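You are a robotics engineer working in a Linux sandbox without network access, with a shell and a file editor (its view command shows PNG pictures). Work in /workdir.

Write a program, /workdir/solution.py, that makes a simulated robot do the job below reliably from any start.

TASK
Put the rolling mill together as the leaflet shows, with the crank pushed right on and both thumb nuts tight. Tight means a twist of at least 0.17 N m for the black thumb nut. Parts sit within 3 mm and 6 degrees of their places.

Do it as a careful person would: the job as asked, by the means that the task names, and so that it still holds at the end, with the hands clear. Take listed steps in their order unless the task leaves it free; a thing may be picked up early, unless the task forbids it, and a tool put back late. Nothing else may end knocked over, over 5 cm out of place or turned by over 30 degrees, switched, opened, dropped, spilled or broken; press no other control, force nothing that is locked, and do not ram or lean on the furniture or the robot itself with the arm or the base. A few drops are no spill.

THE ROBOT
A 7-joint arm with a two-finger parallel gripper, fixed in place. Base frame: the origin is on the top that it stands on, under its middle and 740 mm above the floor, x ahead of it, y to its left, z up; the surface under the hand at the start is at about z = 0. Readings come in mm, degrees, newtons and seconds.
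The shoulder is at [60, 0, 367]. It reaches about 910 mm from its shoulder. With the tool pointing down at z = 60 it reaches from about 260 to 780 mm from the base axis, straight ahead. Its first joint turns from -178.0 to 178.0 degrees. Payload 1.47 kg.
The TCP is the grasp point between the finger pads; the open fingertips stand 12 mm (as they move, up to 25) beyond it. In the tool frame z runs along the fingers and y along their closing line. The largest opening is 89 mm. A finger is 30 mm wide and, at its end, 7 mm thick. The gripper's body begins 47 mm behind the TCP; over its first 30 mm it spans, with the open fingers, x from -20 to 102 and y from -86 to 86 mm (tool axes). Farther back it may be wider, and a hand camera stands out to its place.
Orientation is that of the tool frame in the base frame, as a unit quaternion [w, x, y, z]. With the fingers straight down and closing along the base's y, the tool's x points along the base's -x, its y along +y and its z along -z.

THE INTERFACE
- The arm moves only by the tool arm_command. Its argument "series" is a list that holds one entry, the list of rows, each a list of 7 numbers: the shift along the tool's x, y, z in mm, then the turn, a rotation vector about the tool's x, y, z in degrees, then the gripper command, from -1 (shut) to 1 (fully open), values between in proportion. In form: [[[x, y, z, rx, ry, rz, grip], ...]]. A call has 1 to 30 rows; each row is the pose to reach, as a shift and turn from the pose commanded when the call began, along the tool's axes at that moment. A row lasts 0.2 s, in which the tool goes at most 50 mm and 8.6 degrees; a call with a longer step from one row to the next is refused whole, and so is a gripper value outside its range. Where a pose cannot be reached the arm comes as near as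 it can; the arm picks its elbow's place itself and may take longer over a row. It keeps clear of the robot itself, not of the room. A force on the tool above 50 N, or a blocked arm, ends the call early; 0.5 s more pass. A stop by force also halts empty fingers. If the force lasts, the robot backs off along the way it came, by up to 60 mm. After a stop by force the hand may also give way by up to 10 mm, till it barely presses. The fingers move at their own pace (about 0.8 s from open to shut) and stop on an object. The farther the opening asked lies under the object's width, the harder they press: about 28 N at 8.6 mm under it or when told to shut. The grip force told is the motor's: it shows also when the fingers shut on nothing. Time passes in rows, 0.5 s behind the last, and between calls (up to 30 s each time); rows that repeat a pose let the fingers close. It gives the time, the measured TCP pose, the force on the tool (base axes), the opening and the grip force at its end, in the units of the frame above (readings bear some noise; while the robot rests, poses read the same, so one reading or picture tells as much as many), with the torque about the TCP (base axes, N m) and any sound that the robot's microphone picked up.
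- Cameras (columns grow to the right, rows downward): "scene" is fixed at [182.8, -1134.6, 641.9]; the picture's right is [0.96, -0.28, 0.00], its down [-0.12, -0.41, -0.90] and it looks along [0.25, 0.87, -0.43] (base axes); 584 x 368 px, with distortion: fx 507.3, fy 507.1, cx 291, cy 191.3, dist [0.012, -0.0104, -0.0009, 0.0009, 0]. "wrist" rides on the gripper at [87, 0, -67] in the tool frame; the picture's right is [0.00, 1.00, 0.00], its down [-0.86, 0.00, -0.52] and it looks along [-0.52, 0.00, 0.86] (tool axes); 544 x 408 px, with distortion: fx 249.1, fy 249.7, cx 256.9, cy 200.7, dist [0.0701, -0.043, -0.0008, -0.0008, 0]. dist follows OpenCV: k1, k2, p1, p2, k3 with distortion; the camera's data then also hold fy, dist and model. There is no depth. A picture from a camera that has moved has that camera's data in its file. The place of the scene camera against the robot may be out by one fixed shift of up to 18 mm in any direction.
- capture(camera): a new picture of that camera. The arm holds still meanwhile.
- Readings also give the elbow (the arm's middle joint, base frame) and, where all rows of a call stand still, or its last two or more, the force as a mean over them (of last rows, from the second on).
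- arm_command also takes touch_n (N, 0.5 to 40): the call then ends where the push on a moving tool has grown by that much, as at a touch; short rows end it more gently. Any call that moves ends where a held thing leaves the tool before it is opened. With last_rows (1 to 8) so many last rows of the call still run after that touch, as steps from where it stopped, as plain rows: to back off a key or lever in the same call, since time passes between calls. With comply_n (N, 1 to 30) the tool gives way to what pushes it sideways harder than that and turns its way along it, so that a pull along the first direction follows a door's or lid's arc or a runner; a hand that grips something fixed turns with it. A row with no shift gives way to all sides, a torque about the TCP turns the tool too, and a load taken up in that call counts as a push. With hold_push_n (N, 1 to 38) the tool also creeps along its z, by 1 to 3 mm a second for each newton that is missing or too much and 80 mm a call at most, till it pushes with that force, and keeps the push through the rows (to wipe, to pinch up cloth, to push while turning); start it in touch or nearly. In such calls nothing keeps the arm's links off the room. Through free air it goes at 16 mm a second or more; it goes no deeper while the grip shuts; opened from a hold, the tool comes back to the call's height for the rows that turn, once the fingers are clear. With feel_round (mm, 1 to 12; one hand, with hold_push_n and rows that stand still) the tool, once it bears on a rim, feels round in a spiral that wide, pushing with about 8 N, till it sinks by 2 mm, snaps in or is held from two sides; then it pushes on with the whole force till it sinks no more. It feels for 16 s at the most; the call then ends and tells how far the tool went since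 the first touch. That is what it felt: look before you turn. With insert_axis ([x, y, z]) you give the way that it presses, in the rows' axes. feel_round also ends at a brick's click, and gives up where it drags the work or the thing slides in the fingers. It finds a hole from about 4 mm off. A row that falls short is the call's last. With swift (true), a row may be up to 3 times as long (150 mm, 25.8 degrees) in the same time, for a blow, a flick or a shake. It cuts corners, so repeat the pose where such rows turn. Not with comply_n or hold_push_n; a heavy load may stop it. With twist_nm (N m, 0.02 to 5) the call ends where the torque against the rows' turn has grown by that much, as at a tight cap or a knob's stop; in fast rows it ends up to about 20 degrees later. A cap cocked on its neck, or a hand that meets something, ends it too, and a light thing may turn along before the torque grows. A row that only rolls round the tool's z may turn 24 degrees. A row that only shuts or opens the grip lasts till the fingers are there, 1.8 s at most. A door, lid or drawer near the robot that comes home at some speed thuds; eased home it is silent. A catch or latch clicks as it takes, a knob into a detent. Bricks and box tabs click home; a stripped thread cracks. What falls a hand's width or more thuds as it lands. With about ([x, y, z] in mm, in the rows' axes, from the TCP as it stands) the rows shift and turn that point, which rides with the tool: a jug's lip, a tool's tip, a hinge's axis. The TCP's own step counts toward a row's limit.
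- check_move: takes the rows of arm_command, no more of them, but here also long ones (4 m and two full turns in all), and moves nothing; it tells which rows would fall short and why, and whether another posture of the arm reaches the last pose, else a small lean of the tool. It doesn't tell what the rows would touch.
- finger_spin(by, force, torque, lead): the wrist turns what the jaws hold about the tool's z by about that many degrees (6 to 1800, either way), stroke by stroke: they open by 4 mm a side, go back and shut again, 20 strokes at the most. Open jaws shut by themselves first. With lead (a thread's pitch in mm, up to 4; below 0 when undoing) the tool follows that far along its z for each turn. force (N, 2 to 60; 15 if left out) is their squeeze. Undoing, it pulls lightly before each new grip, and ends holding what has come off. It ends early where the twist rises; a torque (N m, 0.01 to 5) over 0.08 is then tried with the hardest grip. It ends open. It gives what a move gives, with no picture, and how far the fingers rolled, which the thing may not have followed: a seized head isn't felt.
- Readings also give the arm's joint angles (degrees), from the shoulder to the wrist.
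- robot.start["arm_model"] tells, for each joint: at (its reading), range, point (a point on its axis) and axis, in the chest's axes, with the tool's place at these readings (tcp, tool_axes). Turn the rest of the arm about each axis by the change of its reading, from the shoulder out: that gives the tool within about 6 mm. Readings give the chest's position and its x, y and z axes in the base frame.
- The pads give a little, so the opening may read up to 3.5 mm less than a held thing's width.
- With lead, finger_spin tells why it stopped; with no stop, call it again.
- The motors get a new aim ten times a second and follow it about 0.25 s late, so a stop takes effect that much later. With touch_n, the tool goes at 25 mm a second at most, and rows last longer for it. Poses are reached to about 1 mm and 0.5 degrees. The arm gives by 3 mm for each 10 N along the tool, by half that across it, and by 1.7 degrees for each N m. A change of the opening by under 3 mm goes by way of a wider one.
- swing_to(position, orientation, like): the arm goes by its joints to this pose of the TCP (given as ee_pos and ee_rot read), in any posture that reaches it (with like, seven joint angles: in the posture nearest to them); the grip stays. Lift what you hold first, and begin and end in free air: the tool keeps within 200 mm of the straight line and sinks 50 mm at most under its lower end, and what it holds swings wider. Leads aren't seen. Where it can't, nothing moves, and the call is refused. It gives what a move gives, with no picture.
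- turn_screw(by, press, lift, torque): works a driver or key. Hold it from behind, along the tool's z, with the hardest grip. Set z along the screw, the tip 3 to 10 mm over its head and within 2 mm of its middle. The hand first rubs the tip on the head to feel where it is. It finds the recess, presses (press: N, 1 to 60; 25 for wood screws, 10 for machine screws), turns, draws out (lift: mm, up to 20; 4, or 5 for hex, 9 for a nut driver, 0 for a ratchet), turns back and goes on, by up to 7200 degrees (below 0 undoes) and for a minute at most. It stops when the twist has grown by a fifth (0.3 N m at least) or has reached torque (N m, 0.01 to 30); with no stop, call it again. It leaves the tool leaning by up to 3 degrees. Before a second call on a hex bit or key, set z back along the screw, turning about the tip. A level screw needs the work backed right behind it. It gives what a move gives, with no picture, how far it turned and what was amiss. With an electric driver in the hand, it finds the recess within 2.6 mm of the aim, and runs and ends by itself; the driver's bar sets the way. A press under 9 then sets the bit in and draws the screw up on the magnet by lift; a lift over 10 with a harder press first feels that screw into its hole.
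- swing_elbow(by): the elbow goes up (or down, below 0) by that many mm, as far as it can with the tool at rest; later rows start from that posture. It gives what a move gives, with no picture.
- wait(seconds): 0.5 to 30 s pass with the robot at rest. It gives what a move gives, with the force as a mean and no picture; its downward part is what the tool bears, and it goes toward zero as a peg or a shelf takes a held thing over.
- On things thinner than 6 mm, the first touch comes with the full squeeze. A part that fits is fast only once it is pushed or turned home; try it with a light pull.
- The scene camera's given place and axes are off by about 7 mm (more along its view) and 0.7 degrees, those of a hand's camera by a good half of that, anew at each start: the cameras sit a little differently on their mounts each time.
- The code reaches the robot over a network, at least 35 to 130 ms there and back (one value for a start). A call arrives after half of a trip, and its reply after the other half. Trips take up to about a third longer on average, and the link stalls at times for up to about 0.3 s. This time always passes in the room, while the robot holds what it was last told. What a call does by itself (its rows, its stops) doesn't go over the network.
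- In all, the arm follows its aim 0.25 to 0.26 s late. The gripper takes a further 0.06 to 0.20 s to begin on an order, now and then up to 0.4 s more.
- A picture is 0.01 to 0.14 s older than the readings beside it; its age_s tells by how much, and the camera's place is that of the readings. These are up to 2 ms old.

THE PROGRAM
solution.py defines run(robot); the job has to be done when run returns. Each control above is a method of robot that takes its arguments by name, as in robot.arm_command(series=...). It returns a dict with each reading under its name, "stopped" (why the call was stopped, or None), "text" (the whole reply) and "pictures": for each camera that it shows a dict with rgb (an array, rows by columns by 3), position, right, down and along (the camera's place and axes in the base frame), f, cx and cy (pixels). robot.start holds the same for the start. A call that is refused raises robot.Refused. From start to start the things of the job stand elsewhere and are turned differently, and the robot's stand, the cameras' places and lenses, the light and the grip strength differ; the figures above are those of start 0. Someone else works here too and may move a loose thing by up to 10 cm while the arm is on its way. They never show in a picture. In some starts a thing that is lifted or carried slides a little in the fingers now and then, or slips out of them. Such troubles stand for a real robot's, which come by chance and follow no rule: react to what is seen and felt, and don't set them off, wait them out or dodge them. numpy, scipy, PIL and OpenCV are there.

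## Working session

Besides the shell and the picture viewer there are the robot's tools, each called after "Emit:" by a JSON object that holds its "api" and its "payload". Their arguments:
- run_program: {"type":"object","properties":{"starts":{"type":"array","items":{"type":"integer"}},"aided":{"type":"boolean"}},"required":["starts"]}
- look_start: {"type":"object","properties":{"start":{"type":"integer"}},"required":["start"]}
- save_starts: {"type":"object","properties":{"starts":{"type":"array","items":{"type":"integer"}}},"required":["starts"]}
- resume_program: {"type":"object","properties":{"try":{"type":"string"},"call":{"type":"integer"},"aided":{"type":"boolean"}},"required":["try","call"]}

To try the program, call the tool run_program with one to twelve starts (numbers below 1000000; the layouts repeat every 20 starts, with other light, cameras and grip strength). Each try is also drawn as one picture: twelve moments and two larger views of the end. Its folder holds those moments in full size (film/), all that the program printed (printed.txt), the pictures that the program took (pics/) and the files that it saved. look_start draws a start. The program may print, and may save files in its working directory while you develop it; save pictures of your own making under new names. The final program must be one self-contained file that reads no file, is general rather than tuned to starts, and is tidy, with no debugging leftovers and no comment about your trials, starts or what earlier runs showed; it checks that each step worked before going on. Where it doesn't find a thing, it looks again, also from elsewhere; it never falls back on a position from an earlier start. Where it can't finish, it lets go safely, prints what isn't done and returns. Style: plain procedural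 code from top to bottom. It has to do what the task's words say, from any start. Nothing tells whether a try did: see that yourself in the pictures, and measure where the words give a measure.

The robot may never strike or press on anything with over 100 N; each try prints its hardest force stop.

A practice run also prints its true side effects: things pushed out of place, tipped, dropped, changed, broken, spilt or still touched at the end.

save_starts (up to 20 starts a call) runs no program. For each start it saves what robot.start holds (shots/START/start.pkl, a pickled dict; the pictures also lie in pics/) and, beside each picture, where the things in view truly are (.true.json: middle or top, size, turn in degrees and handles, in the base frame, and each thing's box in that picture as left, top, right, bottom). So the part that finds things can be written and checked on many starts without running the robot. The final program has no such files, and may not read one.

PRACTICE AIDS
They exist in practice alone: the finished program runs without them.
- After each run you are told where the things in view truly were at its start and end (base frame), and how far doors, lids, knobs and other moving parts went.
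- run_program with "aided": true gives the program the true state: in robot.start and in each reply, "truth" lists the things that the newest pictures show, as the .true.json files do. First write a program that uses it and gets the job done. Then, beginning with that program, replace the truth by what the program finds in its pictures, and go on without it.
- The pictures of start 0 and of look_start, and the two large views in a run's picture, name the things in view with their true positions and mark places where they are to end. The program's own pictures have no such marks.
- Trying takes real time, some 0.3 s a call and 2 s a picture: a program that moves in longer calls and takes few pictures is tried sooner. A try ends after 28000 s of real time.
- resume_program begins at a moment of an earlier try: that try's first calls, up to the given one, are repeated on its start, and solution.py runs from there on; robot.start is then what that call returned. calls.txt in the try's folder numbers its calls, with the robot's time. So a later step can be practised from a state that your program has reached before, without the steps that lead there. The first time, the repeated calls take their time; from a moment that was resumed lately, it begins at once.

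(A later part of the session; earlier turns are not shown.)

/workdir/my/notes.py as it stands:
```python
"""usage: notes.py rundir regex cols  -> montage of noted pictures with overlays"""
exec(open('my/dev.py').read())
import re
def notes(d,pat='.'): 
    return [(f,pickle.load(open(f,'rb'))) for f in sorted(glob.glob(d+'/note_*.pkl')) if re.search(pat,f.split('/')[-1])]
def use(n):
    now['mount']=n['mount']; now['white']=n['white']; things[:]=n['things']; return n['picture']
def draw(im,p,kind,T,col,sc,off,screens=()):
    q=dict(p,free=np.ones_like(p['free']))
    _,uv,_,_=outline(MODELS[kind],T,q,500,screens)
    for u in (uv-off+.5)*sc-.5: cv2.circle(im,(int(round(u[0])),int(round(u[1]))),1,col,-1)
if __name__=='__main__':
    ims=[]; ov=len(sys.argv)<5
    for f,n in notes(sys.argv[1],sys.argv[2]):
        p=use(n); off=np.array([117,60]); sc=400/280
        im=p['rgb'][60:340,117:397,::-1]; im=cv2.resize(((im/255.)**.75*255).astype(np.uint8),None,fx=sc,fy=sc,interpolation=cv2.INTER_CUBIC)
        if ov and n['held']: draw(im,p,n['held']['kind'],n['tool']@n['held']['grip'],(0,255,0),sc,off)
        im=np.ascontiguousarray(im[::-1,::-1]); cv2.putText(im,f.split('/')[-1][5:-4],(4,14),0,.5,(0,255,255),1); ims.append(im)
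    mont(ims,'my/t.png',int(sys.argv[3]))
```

```bash
cd /workdir && cat src/i_job.py; cat my/devhooks.py
```

```text
# --------------------------------------------------------------- the steps

def make_step(kind, x, y, z, mouth):
    """A part's seat in the frame's axes, the way that leads clear of it, and how far out on that way it first meets its guide."""
    rise = 162 - z - MODELS[kind]["corners"][:, 2].min()
    way = [X * 36, X * 36 + Z * rise / 2, X * 36 + Z * rise] if kind == "crank" else [Z * rise * share for share in (0.25, 0.5, 1)]
    return dict(kind=kind, place=shift(x, y, z), way=way, mouth=mouth)


NUT_TRAVEL = 6
STEPS = [make_step("bearing", -40, 0, 50, 76), make_step("bearing", 40, 0, 50, 76), make_step("long roller", 0, 0, 66, 28),
         make_step("bearing", -40, 0, 81, 45), make_step("bearing", 40, 0, 81, 45), make_step("grooved roller", 0, 0, 97, 28),
         make_step("pressure block", -40, 0, 112, 14), make_step("pressure block", 40, 0, 112, 14),
         make_step("guard", -63.3, 0, 12.2, 6), make_step("plate", 0, 0, 126, 22.4),
         make_step("nut", 40, 40, 136 + NUT_TRAVEL, 6.4), make_step("nut", -40, -40, 136 + NUT_TRAVEL, 6.4),
         make_step("gear", -40, 0, 136, 13.5), make_step("gear", 40, 0, 136, 13.5), make_step("handle", 0, 0, 136, 13.5),
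         make_step("crank", 64.5, 0, 66, 28)]


def seat_of(step):
    return known("frame")["pose"] @ step["place"]


def way_of(step):
    return [known("frame")["pose"][:3, :3] @ shifted for shifted in step["way"]]


def seats(step, others, choice=None):
    return holds_at(step["kind"], like_poses(step["kind"], seat_of(step)), way_of(step), others, choice)


def sits(part, step):
    kind, pose, seat = part["kind"], part["pose"], seat_of(step)
    if kind in ROUND:
        angle = angle_between(pose[:3, :3] @ ROUND[kind], seat[:3, :3] @ ROUND[kind])
    else:
        angle = min(differ(pose, like)[1] for like in like_poses(kind, seat))
    log(f"  sits {(inverse(seat) @ pose)[:3, 3].round(1)} {angle:.1f}") if differ(pose, seat)[0] < 30 else 0  #dev
    return differ(pose, seat)[0] < 2.7 and angle < 5.5


def move_mill(change):
    for thing in things:
        if thing.get("seated"):
            thing["pose"] = change @ thing["pose"]


def sight_mill(picture, kind="frame"):
    """Follow the mill's small shifts by one of its big parts."""
    anchor = known(kind)
    screens = screens_for(anchor)
    pose = refine(kind, anchor["pose"], [picture], ON_TABLE, (4, 2.5, 1.5, 1), screens, most=600)
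    merit = agreement(kind, pose, [picture], screens, 0.15)
    log(f"  {kind} merit {merit:.2f} moved {(inverse(anchor['pose']) @ pose)[:2, 3].round(1)} {yaw_of(inverse(anchor['pose']) @ pose):.1f}")  #dev
    if merit < 0.33 or differ(pose, anchor["pose"])[0] > 6:
        known("frame")["sure"] = False
        raise Trouble("the mill isn't where it was")
    if differ(pose, anchor["pose"])[0] < 3.5:
        pose = refine(kind, anchor["pose"], [picture], np.array([0.3, 0.3, 0, 0, 0, 0.2]), (3, 2, 1.5, 1), screens, most=600)
        log(f"   firm {(inverse(anchor['pose']) @ pose)[:2, 3].round(1)} {yaw_of(inverse(anchor['pose']) @ pose):.1f}")  #dev
    move_mill(pose @ inverse(anchor["pose"]))


def find_mill_again():
    frame = known("frame")
    views = views_of(centre_of(frame), 3, 340, 100)
    found = find_frame(views)
    starts = [frame["pose"]] + ([] if found is None else [found, found @ turn(Z * 180)])
    poses = [refine("frame", start, views, ON_TABLE, (5, 3, 2, 1.5, 1), most=600) for start in starts]
    merits = [agreement("frame", pose, views) - differ(pose, frame["pose"])[1] / 1500 for pose in poses]
    log("  mill again", np.round(merits, 2), [np.round(differ(pose, frame["pose"]), 1) for pose in poses])  #dev
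    if max(merits) < 0.2:
        raise Trouble("the mill isn't to be seen")
    move_mill(poses[np.argmax(merits)] @ inverse(frame["pose"]))
    frame["sure"] = True


def locate(step):
    """A loose part for a step, with its pose well known; None if there is none to be found."""
    kind, arcs, leads = step["kind"], ARCS * 2, []
    for _ in range(30):
        loose = [thing for thing in things if thing["kind"] == kind and not thing.get("seated")]
        part = max(loose, key=lambda part: (bool(part.get("handled")), part["sure"], part["merit"]), default=None)
        if part and part["sure"]:
            return part
        if part:
            if not examine(part) and part["merit"] > 0.45:
                hunt(kind, centre_of(part))
        elif leads:
            things.append(leads.pop(0))
        elif arcs:
            leads = find_parts(sweep(*arcs.pop(0)), [kind], centre_of(known("frame")), 560)[:3]
            log("  leads", kind, [(round(float(t["merit"]), 2), centre_of(t).round().tolist(), round(angle_between(t["pose"][:3, 2], Z))) for t in leads])  #dev


def short_of(kind, rest, pose):
    """Attitudes from which a part that now lies in a pose settles into a rest: that one, and some on the way there."""
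    up = min((like[2, :3] for like in like_poses(kind, pose)), key=lambda up: angle_between(up, rest[2, :3]) - up[0])
    return [rest @ turn(unit(np.cross(up, rest[2, :3])) * angle) for angle in (0, 10, 20)]


def plan_aside(part, lift):
    """A hold that takes a part to a free spot, as upright as may be, and its pose there; or None."""
    kind, pose = part["kind"], part["pose"]
    lying, rough = holds_at(kind, like_poses(kind, pose), lift, besides(part)), holds_at(kind, [pose], lift, besides(part), rough_grasps(part))
    better = [short_of(kind, rest, pose) for rest in MODELS[kind]["rests"] if rest[2, 2] > pose[2, 2] + 0.3]
    for table, attitudes in [(lying, attitudes) for attitudes in better + [[pose]]] + [(rough, [pose])]:
        holds = choose_grasp(table, set_downs(part, resting_poses(part, attitudes), table["choice"]))
        if holds:
            return part, holds[0], [holds[1]["pose"]]


def plan_move(part, step):
    """What to pick up, by which hold, and where to put it down if no one grasp takes the part to its seat."""
    kind, others, lift = part["kind"], besides(part), LIFT
    if distances(MODELS[kind], part["pose"][None], MODELS["frame"], known("frame")["pose"])[0] < 6 and centre_of(part)[2] > 30:
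        lift = way_of(step) if differ(part["pose"], seat_of(step))[0] < step["mouth"] else [Z * 20, Z * 50, Z * (185 - centre_of(part)[2])]
    lying, seated = holds_at(kind, like_poses(kind, part["pose"]), lift, others), seats(step, others)
    direct = choose_grasp(lying, seated)
    if direct and direct[0]["cost"] < 7:
        return part, direct[0], []
    aside = set_downs(part, resting_poses(part, MODELS[kind]["rests"][:1]))
    for _ in range(12):
        second = choose_grasp(aside, seated)
        if not second or direct and direct[0]["cost"] < second[0]["cost"] + 3:
            break
        first = choose_grasp(lying, set_downs(part, like_poses(kind, second[0]["pose"])))
        if first:
            return part, first[0], [first[1]["pose"]]
        aside["costs"][:, second[0]["column"]] = aside["guesses"][:, second[0]["column"]] = np.inf
    plan = (part, direct[0], []) if direct else plan_aside(part, lift)
    neighbours = [t for t in others if t["kind"] in WANTED and not t.get("seated") and differ(t["pose"], part["pose"])[0] < 130]
    for neighbour in sorted(neighbours, key=lambda t: differ(t["pose"], part["pose"])[0]):
        plan = plan or plan_aside(neighbour, LIFT)
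    if not plan:
        save("stuck")  #dev
        part["sure"] = False
        doubts.append(dict(part))
        raise Trouble("no way to grasp it")
    return plan


def press(outward, force, **options):
    follow([now["aim"]] * 2, hold_push_n=force, insert_axis=(-outward @ now["aim"][:3, :3]).tolist(), **options)


def insert(step, hold):
    """Bring the held part over its seat, set it in by feel, and look whether it sits."""
    part, kind = now["held"], step["kind"]
    like = inverse(seat_of(step)) @ hold["pose"]
    travel(shift(*hold["way"][-1]) @ hold["pose"] @ inverse(part["grip"]), hold["clear_posture"])
    picture = snap()
    note("hover", picture)  #dev
    measure_grip(picture)
    sight_mill(picture, "plate" if kind in ("gear", "handle") else "frame")
    part["tries"] += 1
    goal, outward = seat_of(step) @ like @ inverse(part["grip"]), unit(way_of(step)[0])
    mouth = shift(*outward * (step["mouth"] + 4)) @ goal
    corner = [shift(*way_of(step)[0]) @ goal] * (kind == "crank")
    now["retreat"] = [*corner, now["aim"]]
    for pose in [*corner, mouth]:
        straight(pose, pace=20)
    base = now["force"]  #dev
    short = feel_toward(goal, outward, [step["mouth"], 0], 8, 10)
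    log(f"  insert off {(inverse(seat_of(step)) @ (now['tool'] - goal))[:3, 3].round(1)} {bool(now['stopped'])} force {((now['force'] - base) @ seat_of(step)[:3, :3]).round(1)} gap {now['gap']}")  #dev
    for _ in range(3):
        if short > 2:
            press(outward, 12, feel_round=3)
            short = (now["tool"] - goal)[:3, 3] @ outward
            log("  feel:", now["stopped"], (inverse(seat_of(step)) @ (now['tool'] - goal))[:3, 3].round(1), ((now['force'] - base) @ seat_of(step)[:3, :3]).round(1), now["text"].count("heard") and now["text"].split("heard")[1])  #dev
            note("feel", snap())  #dev
    if short > min(5, step["mouth"] - 3) or short < -7:
        raise Trouble("it won't go in")
    thuds = now["thuds"]
    let_go(hold)
    part["pose"] = seat_of(step) @ like
    picture, screens = snap(), screens_for(part)
    note("after", picture)  #dev
    pose = refine(kind, part["pose"], [picture], np.array([1, 1, 1, 3, 3, 3]) + 4 * np.r_[np.abs(step["way"][0]) > 0, 0, 0, 0], screens=screens, axes=seat_of(step)[:3, :3])
    merit = agreement(kind, pose, [picture], screens, 0.2)
    log(f"  after merit {merit:.2f}")  #dev
    quiet = thuds == now["thuds"]
    part["sure"] = quiet and merit > 0.52 and sits(dict(part, pose=pose), step)
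    if not part["sure"] and not examine(part) and not hunt(kind, centre_of(part)) and quiet and abs(short) < 2:
        things.append(dict(part, sure=True))


def get_clear(step):
    """After a trouble: draw back, and look for what was dropped or moved."""
    part, place = now["held"], now["tool"][:3, 3]
    if part and abs(now["gap"] - part["gap"]) > 4:
        now["held"] = None
        set_fingers(0)
        part.update(gap=now["gap"], width=round(now["gap"]), tries=np.inf)
        now["held"] = part if now["gap"] > 3 else None
    draw_back()
    if not known("frame")["sure"]:
        find_mill_again()
    if part and not now["held"]:
        hunt(step["kind"], place, [seat_of(step)])


def fit(step):
    """Get a part onto its seat, with new attempts where something goes wrong."""
    for _ in range(20):
        try:
            get_clear(step)
            if now["held"]:
                holds = now["held"]["tries"] < 2 and choose_grasp(seats(step, things, present_grasp()))
                if holds:
                    insert(step, holds[0])
                else:
                    put_down()
                continue
            part = locate(step)
            if not part:
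                break
            if sits(part, step):
                part["seated"] = True
                return part
            part, hold, aside = plan_move(part, step)
            log(f" {part['kind']} {'ROUGH ' * hold['rough']}aside={bool(aside)} cost {hold['cost']:.1f} lean {angle_between((hold['pose'] @ inverse(hold['grip']))[:3, 2], -Z):.0f} call {now['robot'].calls} t={now['clock']:.0f}")  #dev
            pick(part, hold)
            if aside:
                put_down(aside)
        except (Trouble, now["robot"].Refused) as trouble:
            print(f"{step['kind']}: {trouble}")
    raise Trouble(f"the {step['kind']} couldn't be fitted")


def spin_nut(tool, loosen):
    """Come down round a nut and turn it till the twist is well over what is asked. True if it got there."""
    now["retreat"] = [now["aim"]]
    straight(tool @ shift(z=-20), pace=22)
    if feel_toward(tool, Z, [], 6, 0) > 2.5:
        raise Trouble("the fingers met something")
    for by in [-240] * loosen + [1800] * 3:
        reply = reading(now["robot"].finger_spin(by=by, force=15, torque=0.26 if by > 0 else 0.4, lead=float(np.sign(by))))
        now.update(aim=now["tool"], opening=now["gap"])
        log("  spin", reply["clock"], (inverse(tool) @ now['tool'])[:3, 3].round(1), reply["fingers rolled"], reply["strokes"], reply["stopped"], now["text"].count("heard") and now["text"].split("heard")[1])  #dev
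        if now["stopped"] and by > 0:
            break
    tight = "torque asked for" in (now["stopped"] or "")
    set_fingers(max(now["gap"], 36))
    now["retreat"] = [now["aim"] @ shift(z=-back) for back in (10, 22, 40, STAND_OFF)]
    draw_back()
    return tight


def tighten(nut, step):
    """Screw down a nut that has been set on its stud, and see that it bears on the plate."""
    spin, tight = one_grasp(shift(z=10.5) @ turn(X * 180) @ shift(z=4.5 - fingertip(25)), 25), False
    for attempt in range(5):
        try:
            get_clear(step)
            holds = choose_grasp(holds_at("nut", like_poses("nut", nut["pose"]), LIFT[:1], besides(nut), spin))
            if not holds:
                break
            tool = holds[0]["pose"] @ inverse(holds[0]["grip"])
            travel(tool @ shift(z=-STAND_OFF), holds[0]["back_posture"], holds[0]["opening"])
            picture, screens, before = snap(), screens_for(nut), nut["pose"]
            note("nut", picture)  #dev
            sight_mill(picture)
            poses = [refine("nut", shift(z=-down) @ seat_of(step), [picture], np.r_[0, 0, 9, 0, 0, 0], screens=screens) for down in (0, 3, 6)]
            nut["pose"] = max(poses, key=lambda pose: agreement("nut", pose, [picture], screens))
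            rise = (nut["pose"] - seat_of(step))[2, 3] + NUT_TRAVEL
            log(f"  nut rise {rise:.1f} merit {agreement('nut', nut['pose'], [picture], screens):.2f} tight {tight}")  #dev
            if tight and rise < 2.5:
                return
            tight = spin_nut(shift(*(nut["pose"] - before)[:3, 3]) @ tool, loosen=tight)
        except (Trouble, now["robot"].Refused) as trouble:
            print(f"nut: {trouble}")
    raise Trouble("a nut couldn't be tightened")


def lacking(kind):
    return sum(thing["kind"] == kind for thing in things) < WANTED[kind]


def take_stock(pictures):
    """Find the loose parts: first those that are plainly seen, then the rest between them."""
    for plainly in (True, False):
        for part in find_parts(pictures, list(filter(lacking, WANTED)), centre_of(known("frame")), 560):
            kind, pose = part["kind"], part["pose"]
            part["sure"] = part["merit"] > 0.52 and rested(kind, pose) is not None and (pose[2, 2] > 0.9 or "roller" in kind)
            if lacking(kind) and (part["sure"] if plainly else part["merit"] > 0.33):
                things.append(part)


def survey():
    """Find the frame, the easel, the trays and the parts, and the camera's true seat on the hand."""
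    del things[1:]
    take_posture()
    pose = upright_tool(-35, 250, 350, 0)
    travel(pose, posture_at(pose))
    pictures = [snap()]
    now["white"] = white_of(pictures)
    for arc in ARCS:
        pictures += sweep(*arc)
        pose = find_frame(pictures)
        if pose is not None:
            break
    else:
        raise Trouble("the frame isn't to be found")
    frame = dict(kind="frame", pose=pose, seated=True, sure=True)
    frame["pose"] = refine("frame", pose, best_views(pictures, centre_of(frame), 8), ON_TABLE, (4, 3, 2, 1.5), calibrate=True)
    things.append(frame)
    things.append(find_easel(pictures))
    pictures += views_of(centre_of(frame), 4, 260, 85)
    views = best_views(pictures, centre_of(frame), 10)
    pose = max([frame["pose"], frame["pose"] @ turn(Z * 180)], key=lambda pose: agreement("frame", pose, views))
    frame["pose"] = refine("frame", pose, views, ON_TABLE, (4, 3, 2, 1.5, 1, 1), calibrate=True, most=600)
    log(f"frame {frame['pose'][:2, 3].round(1)} {yaw_of(frame['pose']):.1f} merit {agreement('frame', frame['pose'], views):.2f} easel {things[2]['merit']:.2f} mount {now['mount'][:3, 3].round(1)} {turn_of(now['mount']).round(2)} white {now['white'].round(2)}")  #dev
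    if agreement("frame", frame["pose"], views) < 0.3:
        raise Trouble("the frame isn't clearly seen")
    places = list(plain_oblongs(pictures, 276, 250, 2))
    for place in sorted(places, key=lambda place: differ(place, now["tool"])[0]):
        pictures += views_of(place[:3, 3], 2, 330, 100)
    things.extend(find_trays(pictures, places))
    pickle.dump(dict(pictures=slim(pictures), things=slim(things), mount=now["mount"], white=now["white"]), open("survey.pkl", "wb"))  #dev
    take_stock(pictures)
    log("found", " ".join(f"{t['kind'][:4]} {t['merit']:.2f}{'' if t.get('sure', 1) else '?'}" for t in things[2:]))  #dev


def withdraw():
    """Put down what is still held, and raise the hand clear of everything."""
    if now["held"] and now["gap"] < 3:
        now["held"] = None
    draw_back()
    if now["held"]:
        put_down()
    pose = upright_tool(azimuth_of(now["tool"][:3, 3]), 400, 360, 0)
    travel(pose, posture_at(pose), FULL_OPENING)


def insist(action):
    """Carry an action out, in up to three goes. True if it got done."""
    for _ in range(3):
        try:
            action()
            return True
        except (Trouble, now["robot"].Refused) as trouble:
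            print(trouble)
    return False


def run(robot):
    first = dev_begin(robot)  #dev
    if first is None:  #dev
        first = 0 if insist(survey) else None  #dev
    left = STEPS[first:] if first is not None else list(STEPS)  #dev
    #final begin(robot)
    #final left = list(STEPS)
    try:
        if first is None:  #dev
        #final if not insist(survey):
            raise Trouble("the table couldn't be made out")
        while left:
            save(16 - len(left))  #dev
            part = fit(left[0])
            if part["kind"] == "nut" and os.path.exists("/workdir/my/nospin"): left.pop(0); continue  #dev
            if part["kind"] == "nut":
                tighten(part, left[0])
            left.pop(0)
    except Trouble as trouble:
        print(f"Not done: {', '.join(step['kind'] for step in left)} ({trouble})")
    insist(withdraw)
    save("end")  #dev


# dev hooks
import os, pickle, time, builtins


def log(*a):
    with open("log.txt", "a") as f:
        builtins.print(*a, file=f)


def print(*a):
    log("!!", *a)
    if "NOT DONE" in str(a[0]).upper() or os.path.exists("/workdir/my/loud"):
        builtins.print(*a, flush=True)


class Counted:
    def __init__(s, robot, calls):
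        s.robot, s.calls, s.Refused, s.start = robot, calls, robot.Refused, robot.start
        s.cmd = None

    def __getattr__(s, name):
        def call(**k):
            s.calls += 1
            r = getattr(s.robot, name)(**k)
            if "clock" in r:
                now["clock"], now["text"] = r["clock"], r["text"]
            extra = ""
            if "ee_pos" in r:
                w, x, y, z = r["ee_rot"]
                T = shift(*r["ee_pos"]); T[:3, :3] = Rotation.from_quat([x, y, z, w]).as_matrix()
                if name == "arm_command" and not r["stopped"] and s.cmd is not None and set(k) <= {"series", "touch_n"}:
                    row = k["series"][0][-1]
                    s.cmd = s.cmd @ shift(*row[:3]) @ turn(np.array(row[3:6]))
                    extra = f"ERR {(T - s.cmd)[:3, 3].round(2).tolist()} {turn_of(T @ inverse(s.cmd)).round(2).tolist()} "
                else:
                    s.cmd = T
            with open("trace.txt", "a") as f:
                f.write(extra)
                f.write(f"{s.calls} {name} { {a: b for a, b in k.items() if a != 'series'} } rows={len(k['series'][0]) if 'series' in k else 0} | " + r["text"].replace("\n", " | ")[:700] + "\n")
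            return r
        return call


def slim(x):
    if isinstance(x, dict):
        return {k: slim(v) for k, v in x.items() if k not in ("shades", "grain", "paints", "robot", "tools", "guesses")}
    return [slim(v) for v in x] if isinstance(x, list) else x


def lean(t):
    return {k: v for k, v in t.items() if k != "views"}


def note(tag, picture):
    pickle.dump(dict(tag=tag, picture=slim(picture), things=[lean(t) for t in things], tool=now["tool"], gap=now["gap"], mount=now["mount"], white=now["white"],
                     held=now["held"] and lean(now["held"])), open(f"note_{now['robot'].calls:04d}_{tag}.pkl", "wb"))


def save(tag):
    pickle.dump(dict(now=slim(now), things=slim(things), calls=now["robot"].calls, tag=tag, doubts=slim(doubts), awkward=awkward), open(f"state_{tag}_{now['robot'].calls}.pkl", "wb"))


def dev_begin(robot):
    if os.path.exists("/workdir/my/resume.txt"):
        state = pickle.load(open(open("/workdir/my/resume.txt").read().strip(), "rb"))
        now.update(state["now"], robot=Counted(robot, state["calls"]))
        things[:] = state["things"]
        reading(robot.start)
        now.setdefault("retreat", []); known("frame").setdefault("seated", True); known("frame").setdefault("sure", True)
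        for t in things: t.setdefault("sure", False)
        doubts[:] = state.get("doubts", []); awkward[:] = state.get("awkward", []); now.setdefault("thuds", 0)
        now["aim"] = now["tool"]
        return state["tag"]
    begin(Counted(robot, 0))
    now["clock"] = 0
```

```bash
cd /workdir && cat my/c6.py; echo ------; cat my/k3.py; echo ------; cat my/sub.py; echo -----; cat my/dev.py | head -70; ls runs | tail -20; df -h . | tail -1
```

```text
exec(open('my/notes.py').read().split("if __name__")[0])
import os
def strength(picture,pixels,across):
    a,b=[sample(shades(picture),pixels+k*across) for k in(-.8,.8)]; return np.linalg.norm(a-b,axis=1)/1.6
def pr(kind,pose,pictures,screens,mode,bar=.35):
    total=0
    for picture in pictures:
        points,pixels,across,_=outline(MODELS[kind],pose,picture,1500,screens)
        if len(points)>5:
            offset,clear=nearest_edges(picture,pixels,across,1); w=clear*np.exp(-.5*offset**2)
            pos=pixels+(offset*(w>.3))[:,None]*across
            if mode>=2: w=w*(0.6+np.minimum(strength(picture,pos,across)/.2,1))
            cell=max(2,2*picture['focus'][0]/np.linalg.norm(eye_of(picture)-centre_of(dict(kind=kind,pose=pose))))
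            if mode>=1:
                o=np.argsort(-w); _,i=np.unique(np.round(pos[o]/cell),axis=0,return_index=True); total+=(w[o][i]-bar*(1.3 if mode>=2 else 1)).sum()*cell
            else: total+=(w-bar).sum()*200/np.linalg.norm(eye_of(picture)-pose[:3,3])
    return total
def region(kind,pose,pictures):
    total=0
    for p in pictures:
        mask=np.zeros(p['free'].shape,np.uint8)
        for solid in MODELS[kind]['solids']: cv2.fillConvexPoly(mask,cv2.convexHull(np.round(project(p,carry(pose,solid['corners']))*16).astype(np.int32)),1,shift=4)
        total+=(paints(p)[(mask&p['free'])>0][:,[2,4]].sum(1).clip(0,255)/255-.5).sum()
    return total
ims=[]
def test(name,T,V,scr):
    m=shift(*MODELS['guard']['middle']); F=[T]+[refine('guard',T@m@f@inverse(m),V,screens=scr) for f in FLIPS]
    s=np.array([[pr('guard',A,V,scr,k) for A in F] for k in range(3)])
    r=np.array([region('guard',A,V) for A in F]); print(name,T[2,:3].round(),round(s[1,0]),(s[1,1:]-s[1,0]).round(),round(r[0]),(r[1:]-r[0]).round(),flush=True)
    if T[2,0]<-.9 and 'start5' not in name or '0221' in name or '0191' in name:
        for p in V:
            uv=project(p,carry(T,MODELS['guard']['corners'])); a=np.maximum(uv.min(0)-5,0).astype(int); b=(uv.max(0)+5).astype(int); im=p['rgb'][a[1]:b[1],a[0]:b[0],::-1]; sc=230/max(im.shape)
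            im=cv2.resize(im,None,fx=sc,fy=sc,interpolation=cv2.INTER_CUBIC); q=(project(p,carry(T,[(0,0,108)]))[0]-a)*sc; cv2.circle(im,tuple(q.astype(int).tolist()),3,(0,0,255),-1); ims.append(im)
for d in sorted(glob.glob('runs/02[23]_start*')):
    s=int(d.split('start')[1])
    if os.path.exists(d+'/survey.pkl'):
        v=pickle.load(open(d+'/survey.pkl','rb')); P=v['pictures']; things[:]=v['things']; now.update(mount=v['mount'],white=v['white'])
    else: state(d); P=pics(d,17)[1:]; del things[5:]
    x=[x for x in truth(s) if 'guard' in x['name']][0]; scr=things[:3]
    if x['tilt']<10:
        T=shift(*x['centre'][:2],x['centre'][2]-54)@turn(Z*x['yaw']); V=best_views(P,np.array(x['centre']),4,scr); test(d[5:]+' survey',refine('guard',T,V,screens=scr),V,scr)
N=notes('runs/023_start10','0193'); V=[use(n) for f,n in N]; scr=[t for t in fixed_things() if 'tray' not in t['kind']]; test('seated',refine('guard',seat_of(STEPS[8]),V,screens=scr),V,scr)
for d in ('runs/023_start3','runs/023_start0','runs/023_start10','runs/023_start5'):
  N=notes(d,'examine'); L=[l for l in open(d+'/log.txt') if l.startswith('  examine')]
  for k,((f,a),(g,b)) in enumerate(zip(N[::2],N[1::2])):
    if 'guard' not in L[k] : continue
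    V=[use(a),use(b)]; place=np.array(eval(L[k].split('guard')[1].split(']')[0].replace('.',',')+']'),float); found=find_parts(V,['guard'],place,120,closely=3)
    if found and (found[0]['pose'][2,0]<.9 or k%2==0): test(f[9:28],found[0]['pose'],V,[t for t in fixed_things() if 'tray' not in t['kind']])
mont(ims,'my/t.png',5)
------
"""redo the survey's finding offline: k3.py rundirs"""
exec(open('my/dev.py').read())
import os
for d in sys.argv[1:]:
    s=int(d.split('start')[1]); t0=time.time()
    if os.path.exists(d+'/survey.pkl'):
        v=pickle.load(open(d+'/survey.pkl','rb')); P=v['pictures']; things[:]=v['things']; now.update(mount=v['mount'],white=v['white'])
    else:
        st=state(d); P=pics(d,17)[1:]; old=list(things)
        things[:]=old[:2]; things.append(find_easel(P[:8])); things+=old[3:5]
    print(d); take_stock(P)
    tr=truth(s); found=things[5:]
    nuts=[t for t in found if t['kind']=='nut' and min(np.linalg.norm(centre_of(t)-x['centre']) for x in tr)>20 and t['merit']>.6]
    g=known("guard"); x=[x for x in tr if "guard" in x["name"]][0]; print("   guard up",g["pose"][2,:3].round(2),"yaw",round(yaw_of(g["pose"])),"zdir",round(np.degrees(np.arctan2(g["pose"][1,2],g["pose"][0,2]))),"truth",x["yaw"],x["tilt"],"tilts",[(t["kind"][:4],round(angle_between(t["pose"][:3,2],Z))) for t in found if t["pose"][2,2]<.99 and "roller" not in t["kind"]])
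    report([t for t in found if not(nuts and t is nuts[0])],tr); print(f'   {time.time()-t0:.0f}s', 'unsure:',[t['kind'] for t in found if not t['sure']], '' if nuts else 'NO SECOND NUT')
------
def sub(f,*pairs):
    s=open(f).read()
    for a,b in pairs:
        assert s.count(a)==1,(f,a,s.count(a))
        s=s.replace(a,b)
    open(f,'w').write(s)
-----
exec(open('my/load.py').read())
for f in('a_head','b_solid','c_parts','d_sight','d_match'): exec(open(f'src/{f}.py').read())
now['shoulder']=np.array([60,0,367.])
def overlay(kind,T,p,sc=3,pad=12,gam=.7,screens=()):
    pts,uv,_,_=outline(MODELS[kind],T,p,400,screens)
    if len(uv)==0: return np.zeros((9,9,3),np.uint8)
    a=np.maximum(uv.min(0)-pad,0).astype(int); b=(uv.max(0)+pad).astype(int)
    im=p['rgb'][a[1]:b[1],a[0]:b[0],::-1]
    if sc>20: sc=sc/max(im.shape)
    im=cv2.resize(((im/255.)**gam*255).astype(np.uint8),None,fx=sc,fy=sc,interpolation=cv2.INTER_CUBIC)
    for q in (uv-a+.5)*sc-.5: cv2.circle(im,(int(round(q[0])),int(round(q[1]))),1,(0,255,0),-1)
    return im
def calibrated(s):
    now['mount']=np.eye(4)
    P=[make_picture(p,88.8) for p in load(survey_dir(s))]; now['white']=white_of(P)
    tr=[x for x in truth(s) if 'frame' in x['name']][0]
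    T=shift(*tr['centre'][:2])@turn(Z*tr['yaw'])@shift(14.6)
    refine('frame',T,best_views(P,np.array(tr['centre']),8),np.array([.1,.1,0,0,0,1.]),(4,3,2.5,1.5,1),calibrate=True)
    return P
def ortho(P,T,xr,yr,z,sc,n=3,grid=20):
    loc=np.stack(np.meshgrid(np.arange(xr[0],xr[1],1/sc),np.arange(yr[1],yr[0],-1/sc),[z*1.]),-1)[:,:,0]; W=carry(T,loc)
    acc=0;cnt=0
    for p in P:
        uv=project(p,W); w=in_view(p,uv)*(300/np.linalg.norm(W-eye_of(p),axis=2))**n
        acc=acc+sample(p['rgb'],uv,cv2.INTER_CUBIC)*w[...,None];cnt=cnt+w
    im=(acc/(cnt[...,None]+1e-12))[...,::-1].astype(np.uint8); g=im.copy()
    for u in range(int(np.ceil(xr[0]/grid))*grid,xr[1],grid):
        x=int((u-xr[0])*sc); cv2.line(g,(x,0),(x,9999),(0,255,0),1); [cv2.putText(i,str(u),(x+1,10),0,.33,(255,255,255),1) for i in(im,g)]
    for v in range(int(np.ceil(yr[0]/grid))*grid,yr[1],grid):
        y=int((yr[1]-v)*sc); cv2.line(g,(0,y),(9999,y),(0,255,0),1); [cv2.putText(i,str(v),(1,y-1),0,.33,(255,255,255),1) for i in(im,g)]
    return cv2.addWeighted(im,.75,g,.25,0)
exec(open('src/d_find.py').read())
def log(*a): print('   ',*a)
NAMES={'frame':'rolling mill frame','plate':'mill top plate','guard':'yellow gear guard','gear':'brass adjusting gear','handle':'red adjusting handle','long roller':'long shaft roller','grooved roller':'grooved roller','crank':'rolling mill crank','bearing':'bronze bearing block','pressure block':'steel pressure block','nut':'black thumb nut'}
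def report(found,tr,allofthem=False):
    used=set(); line=[]
    for t in found:
        c=centre_of(t); d,i=min((np.linalg.norm(c-x['centre']),i) for i,x in enumerate(tr)); x=tr[i]
        tilt=angle_between(t['pose'][:3,2],Z)
        ok=d<8 and x['name']==NAMES[t['kind']]
        if ok: used.add(i)
        if ok and not t.get('spare') and d<3 and not allofthem: line.append(f"{t['kind'][:4]} {t['merit']:.2f}/{d:.1f}"); continue
        if t['merit']>.3 or ok or not t.get('spare'): print(f"   {'ok ' if ok else 'BAD'} {'spare' if t.get('spare') else ''} {t['kind']} {c.round()} m={t['merit']:.2f} e={t['edges']:.2f} p={t['paint']:.2f} c={t.get('coarse',0):.2f} tilt {tilt:.0f} | {x['name']} d={d:.1f} tilt {x['tilt']}")
    print('   '+' '.join(line))
    for i,x in enumerate(tr):
        if i not in used and 'frame' not in x['name']: print('   MISSED',x['name'],x['centre'],x['tilt'])
for f in open("my/pieces").read().split()[6:]: exec(open(f).read())
exec(open('my/mock.py').read())
STANDING=things[0]
def reset(): things[:]=[STANDING]
exec(open("my/scene.py").read())
def state(d,tag='0'):
    st=pickle.load(open(glob.glob(f'{d}/state_{tag}_*')[0],'rb')); now.update(st['now']); things[:]=st['things']; return st
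def pics(d,n=99):
    return [make_picture(loadpic(f),88.8) for f in sorted(glob.glob(d+'/pics/*wrist.png'))[:n]]
014_start1
014_start11
015_start11
016_start11
017_start11
018_start11
019_start11
020_start11
021_start11
022_start1
022_start2
022_start7
022_start8
023_start0
023_start10
023_start13
023_start3
023_start4
023_start5
024_start3
/dev/vda        252G  4.7G   77G   6% /
```

```bash
cd /workdir && cat my/brief.sh my/tj.py my/tr.py my/notes.py my/mc.py; cat my/mock.py | head -80
```

```text
#!/bin/bash
# short view of a log: drop the routine lines
for d in "$@"; do echo "== $d"; grep -vE "^   firm|^tray|^  sits|^  ELBOW|^found|^  nut rise 6" $d/log.txt | awk '
/^  confirm/ {split($0,a," "); if (a[4]>0.5 && a[6]<2.5) next}
/^  grasp off/ {next}
/^  closed/ {if ($2>0.3) next}
/^  grip/ {if ($0 !~ /SLID/ && $2>0.4) next}
/^  (frame|plate) merit/ {if ($3>0.5) next}
/^  after merit/ {if ($3>0.52) next}
/^  insert off \[ *-?[01]\.[0-9]* +-?[01]\.[0-9]* +-?[01]\.[0-9]* *\]/ {next}
/^  spin .* None 0/ {next}
/^ [a-z ]* aside=False/ {sub(/ aside=False cost.*call/,""); sub(/ t=.*/,""); printf "%s;",$0; p=1; next}
{if (p) printf "\n"; p=0; print} END {if (p) printf "\n"}' | sed 's/; the commanded pose is now the measured one//; s/stopped in row [0-9]*: //; s/\.0,/,/g; s/\.0\]/]/g; s/the twist at the wrist rose to the //; s/, (0\.[23][0-9]*, \[[^)]*)//g' | cut -c1-260; done
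import sys,re,math
d,a,b=sys.argv[1],int(sys.argv[2]),int(sys.argv[3])
for l in open(d+'/trace.txt'):
    m=re.match(r'(ERR \[[^]]*\] \[[^]]*\] )?(\d+) (\w+) (.*)',l)
    if m and a<=int(m.group(2))<=b and 'joint angles' in l:
        g=lambda k:[round(float(x)) for x in re.search(k+r': \[([^]]*)\]',l).group(1).split(',')]
        p=g('ee_pos'); print(m.group(2),m.group(3)[:9],re.search(r'rows=\d+',l).group(0),re.search(r'clock: [\d.]+',l).group(0)[7:],'az',round(math.degrees(math.atan2(p[1],p[0]-60))),'r',round(math.hypot(p[1],p[0]-60)),'z',p[2],g('joint angles'),'el',g('elbow')[2],'STOP' if 'stopped' in l else '')
import sys,re
d,a,b=sys.argv[1],int(sys.argv[2]),int(sys.argv[3])
for l in open(d+'/trace.txt'):
    m=re.match(r'(ERR \[[^]]*\] \[[^]]*\] )?(\d+) (.*)',l)
    if m and a<=int(m.group(2))<=b:
        t=m.group(3)
        t=re.sub(r"ee_rot: \[[^]]*\] \| |ft_torque: \[[^]]*\] \| |gripper_force: [-\d.]+ \| ?|; the commanded pose.*?(?=\||$)|\{'camera': 'wrist'\} rows=0 \| taken|arm_command ",'',t)
        print(m.group(2),t[:260])
"""usage: notes.py rundir regex cols  -> montage of noted pictures with overlays"""
exec(open('my/dev.py').read())
import re
def notes(d,pat='.'): 
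    return [(f,pickle.load(open(f,'rb'))) for f in sorted(glob.glob(d+'/note_*.pkl')) if re.search(pat,f.split('/')[-1])]
def use(n):
    now['mount']=n['mount']; now['white']=n['white']; things[:]=n['things']; return n['picture']
def draw(im,p,kind,T,col,sc,off,screens=()):
    q=dict(p,free=np.ones_like(p['free']))
    _,uv,_,_=outline(MODELS[kind],T,q,500,screens)
    for u in (uv-off+.5)*sc-.5: cv2.circle(im,(int(round(u[0])),int(round(u[1]))),1,col,-1)
if __name__=='__main__':
    ims=[]; ov=len(sys.argv)<5
    for f,n in notes(sys.argv[1],sys.argv[2]):
        p=use(n); off=np.array([117,60]); sc=400/280
        im=p['rgb'][60:340,117:397,::-1]; im=cv2.resize(((im/255.)**.75*255).astype(np.uint8),None,fx=sc,fy=sc,interpolation=cv2.INTER_CUBIC)
        if ov and n['held']: draw(im,p,n['held']['kind'],n['tool']@n['held']['grip'],(0,255,0),sc,off)
        im=np.ascontiguousarray(im[::-1,::-1]); cv2.putText(im,f.split('/')[-1][5:-4],(4,14),0,.5,(0,255,255),1); ims.append(im)
    mont(ims,'my/t.png',int(sys.argv[3]))
"""planner Monte Carlo on dropped parts: mc.py seed n kinds rundirs..."""
exec(open('my/dev.py').read())
def save(t): pass
rng=np.random.default_rng(int(sys.argv[1])); N=int(sys.argv[2]); kinds=sys.argv[3].split(',')
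def scene(d,k):
    state(d); frame=known('frame')
    for step in STEPS[:k]:
        c=[t for t in things if t['kind']==step['kind'] and not t.get('seated')]
        if c: c[0].update(pose=seat_of(step),seated=True)
        else: things.append(dict(kind=step['kind'],pose=seat_of(step),seated=True))
def drop(part,rest):
    m=MODELS[part['kind']]; o=centre_of(part); f=centre_of(known('frame'))
    for _ in range(200):
        p=o+(f-o)*rng.random()**2+rng.normal(0,55,3); p[2]=0
        T=shift(*p)@turn(Z*rng.uniform(0,360))@shift(*-carry(rest,m['middle'])[:2],-carry(rest,m['corners'])[:,2].min())@rest
        t=dict(part,pose=T); s=sunk(t)
        t['pose']=T=shift(z=max(s,0))@T
        if np.hypot(p[0]-60,p[1])>860 or p[0]<150: continue
        if all(distances(m,T[None],MODELS[u['kind']],u['pose'])[0]>-0.5 for u in besides(part)): return T
res={}
for i in range(N):
    d=sys.argv[4+rng.integers(len(sys.argv)-4)]
    k=rng.choice([j for j,s in enumerate(STEPS) if kinds==['all'] or s['kind'].split()[0] in kinds]); step=STEPS[k]; scene(d,k); kind=step['kind']
    c=[t for t in things if t['kind']==kind and not t.get('seated')]
    if not c: continue
    part=c[rng.integers(len(c))]; r=rng.integers(len(MODELS[kind]['rests'])); part['pose']=drop(part,MODELS[kind]['rests'][r])
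    p0=centre_of(part); t0=time.time(); hist=[]; ok=False
    for _ in range(5):
        try: q,hold,aside=plan_move(part,step)
        except Trouble: hist.append('STUCK'); break
        lean=angle_between((hold['pose']@inverse(hold['grip']))[:3,2],-Z)
        if not aside: ok=True; hist.append(f"in c{hold['cost']:.0f} l{lean:.0f}"); break
        T=aside[0]; up=max(0,-sunk(dict(q,pose=T)))
        hist.append(f"{'' if q is part else 'NB '}{'R ' if hold['rough'] else ''}t{angle_between(T[:3,2],Z):.0f} c{hold['cost']:.0f} l{lean:.0f} up{up:.0f}")
        q['pose']=shift(z=-up)@T
    res.setdefault((kind,r),[]).append(ok)
    if not ok or len(hist)>2 or time.time()-t0>15 or any('R ' in h or 'NB' in h for h in hist): print('OK  ' if ok else 'FAIL',d[-7:],kind,r,p0.round(),f'r={np.hypot(p0[0]-60,p0[1]):.0f}',hist,f'{time.time()-t0:.0f}s',flush=True)
print({f'{k[0][:4]}{k[1]}':f'{sum(v)}/{len(v)}' for k,v in sorted(res.items())})
"""kinematic mock: exact motion, no pictures"""
class Mock:
    class Refused(Exception): pass
    def __init__(s,n):
        s.start=start(n); w,x,y,z=s.start['ee_rot']; s.T=shift(*s.start['ee_pos']); s.T[:3,:3]=Rotation.from_quat([x,y,z,w]).as_matrix(); s.q=np.array(s.start['joint angles']); s.t=0; s.gap=89.; s.n=0
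    def rep(s):
        x,y,z,w=Rotation.from_matrix(s.T[:3,:3]).as_quat(); s.n+=1
        return {'stopped':None,'text':'','clock':s.t,'ee_pos':s.T[:3,3].tolist(),'ee_rot':[w,x,y,z],'ft_force':[0,0,0],'ft_torque':[0,0,0],'finger_gap':s.gap,'joint angles':s.q.tolist()}
    def arm_command(s,series,**o):
        T0=s.T; assert 1<=len(series[0])<=30
        for r in series[0]:
            T=T0@shift(*r[:3])@turn(np.array(r[3:6])); d,a=differ(s.T,T); assert d<=50 and a<=8.6,(d,a); s.T=T; s.t+=.2; s.gap=44.5*(r[6]+1)
            s.q=postures([T],s.q)[0][0]
        s.t+=.6; return s.rep()
    def swing_to(s,position,orientation,like):
        w,x,y,z=orientation; s.T=shift(*position); s.T[:3,:3]=Rotation.from_quat([x,y,z,w]).as_matrix(); s.q=np.array(like); s.t+=4; return s.rep()
    def capture(s,camera):
        p=dict(s.start['pictures']['wrist']); L=s.T@LENS_ON_TOOL; p['position']=L[:3,3]; p['right'],p['down'],p['along']=L[:3,:3].T; return {'pictures':{'wrist':p}}
```

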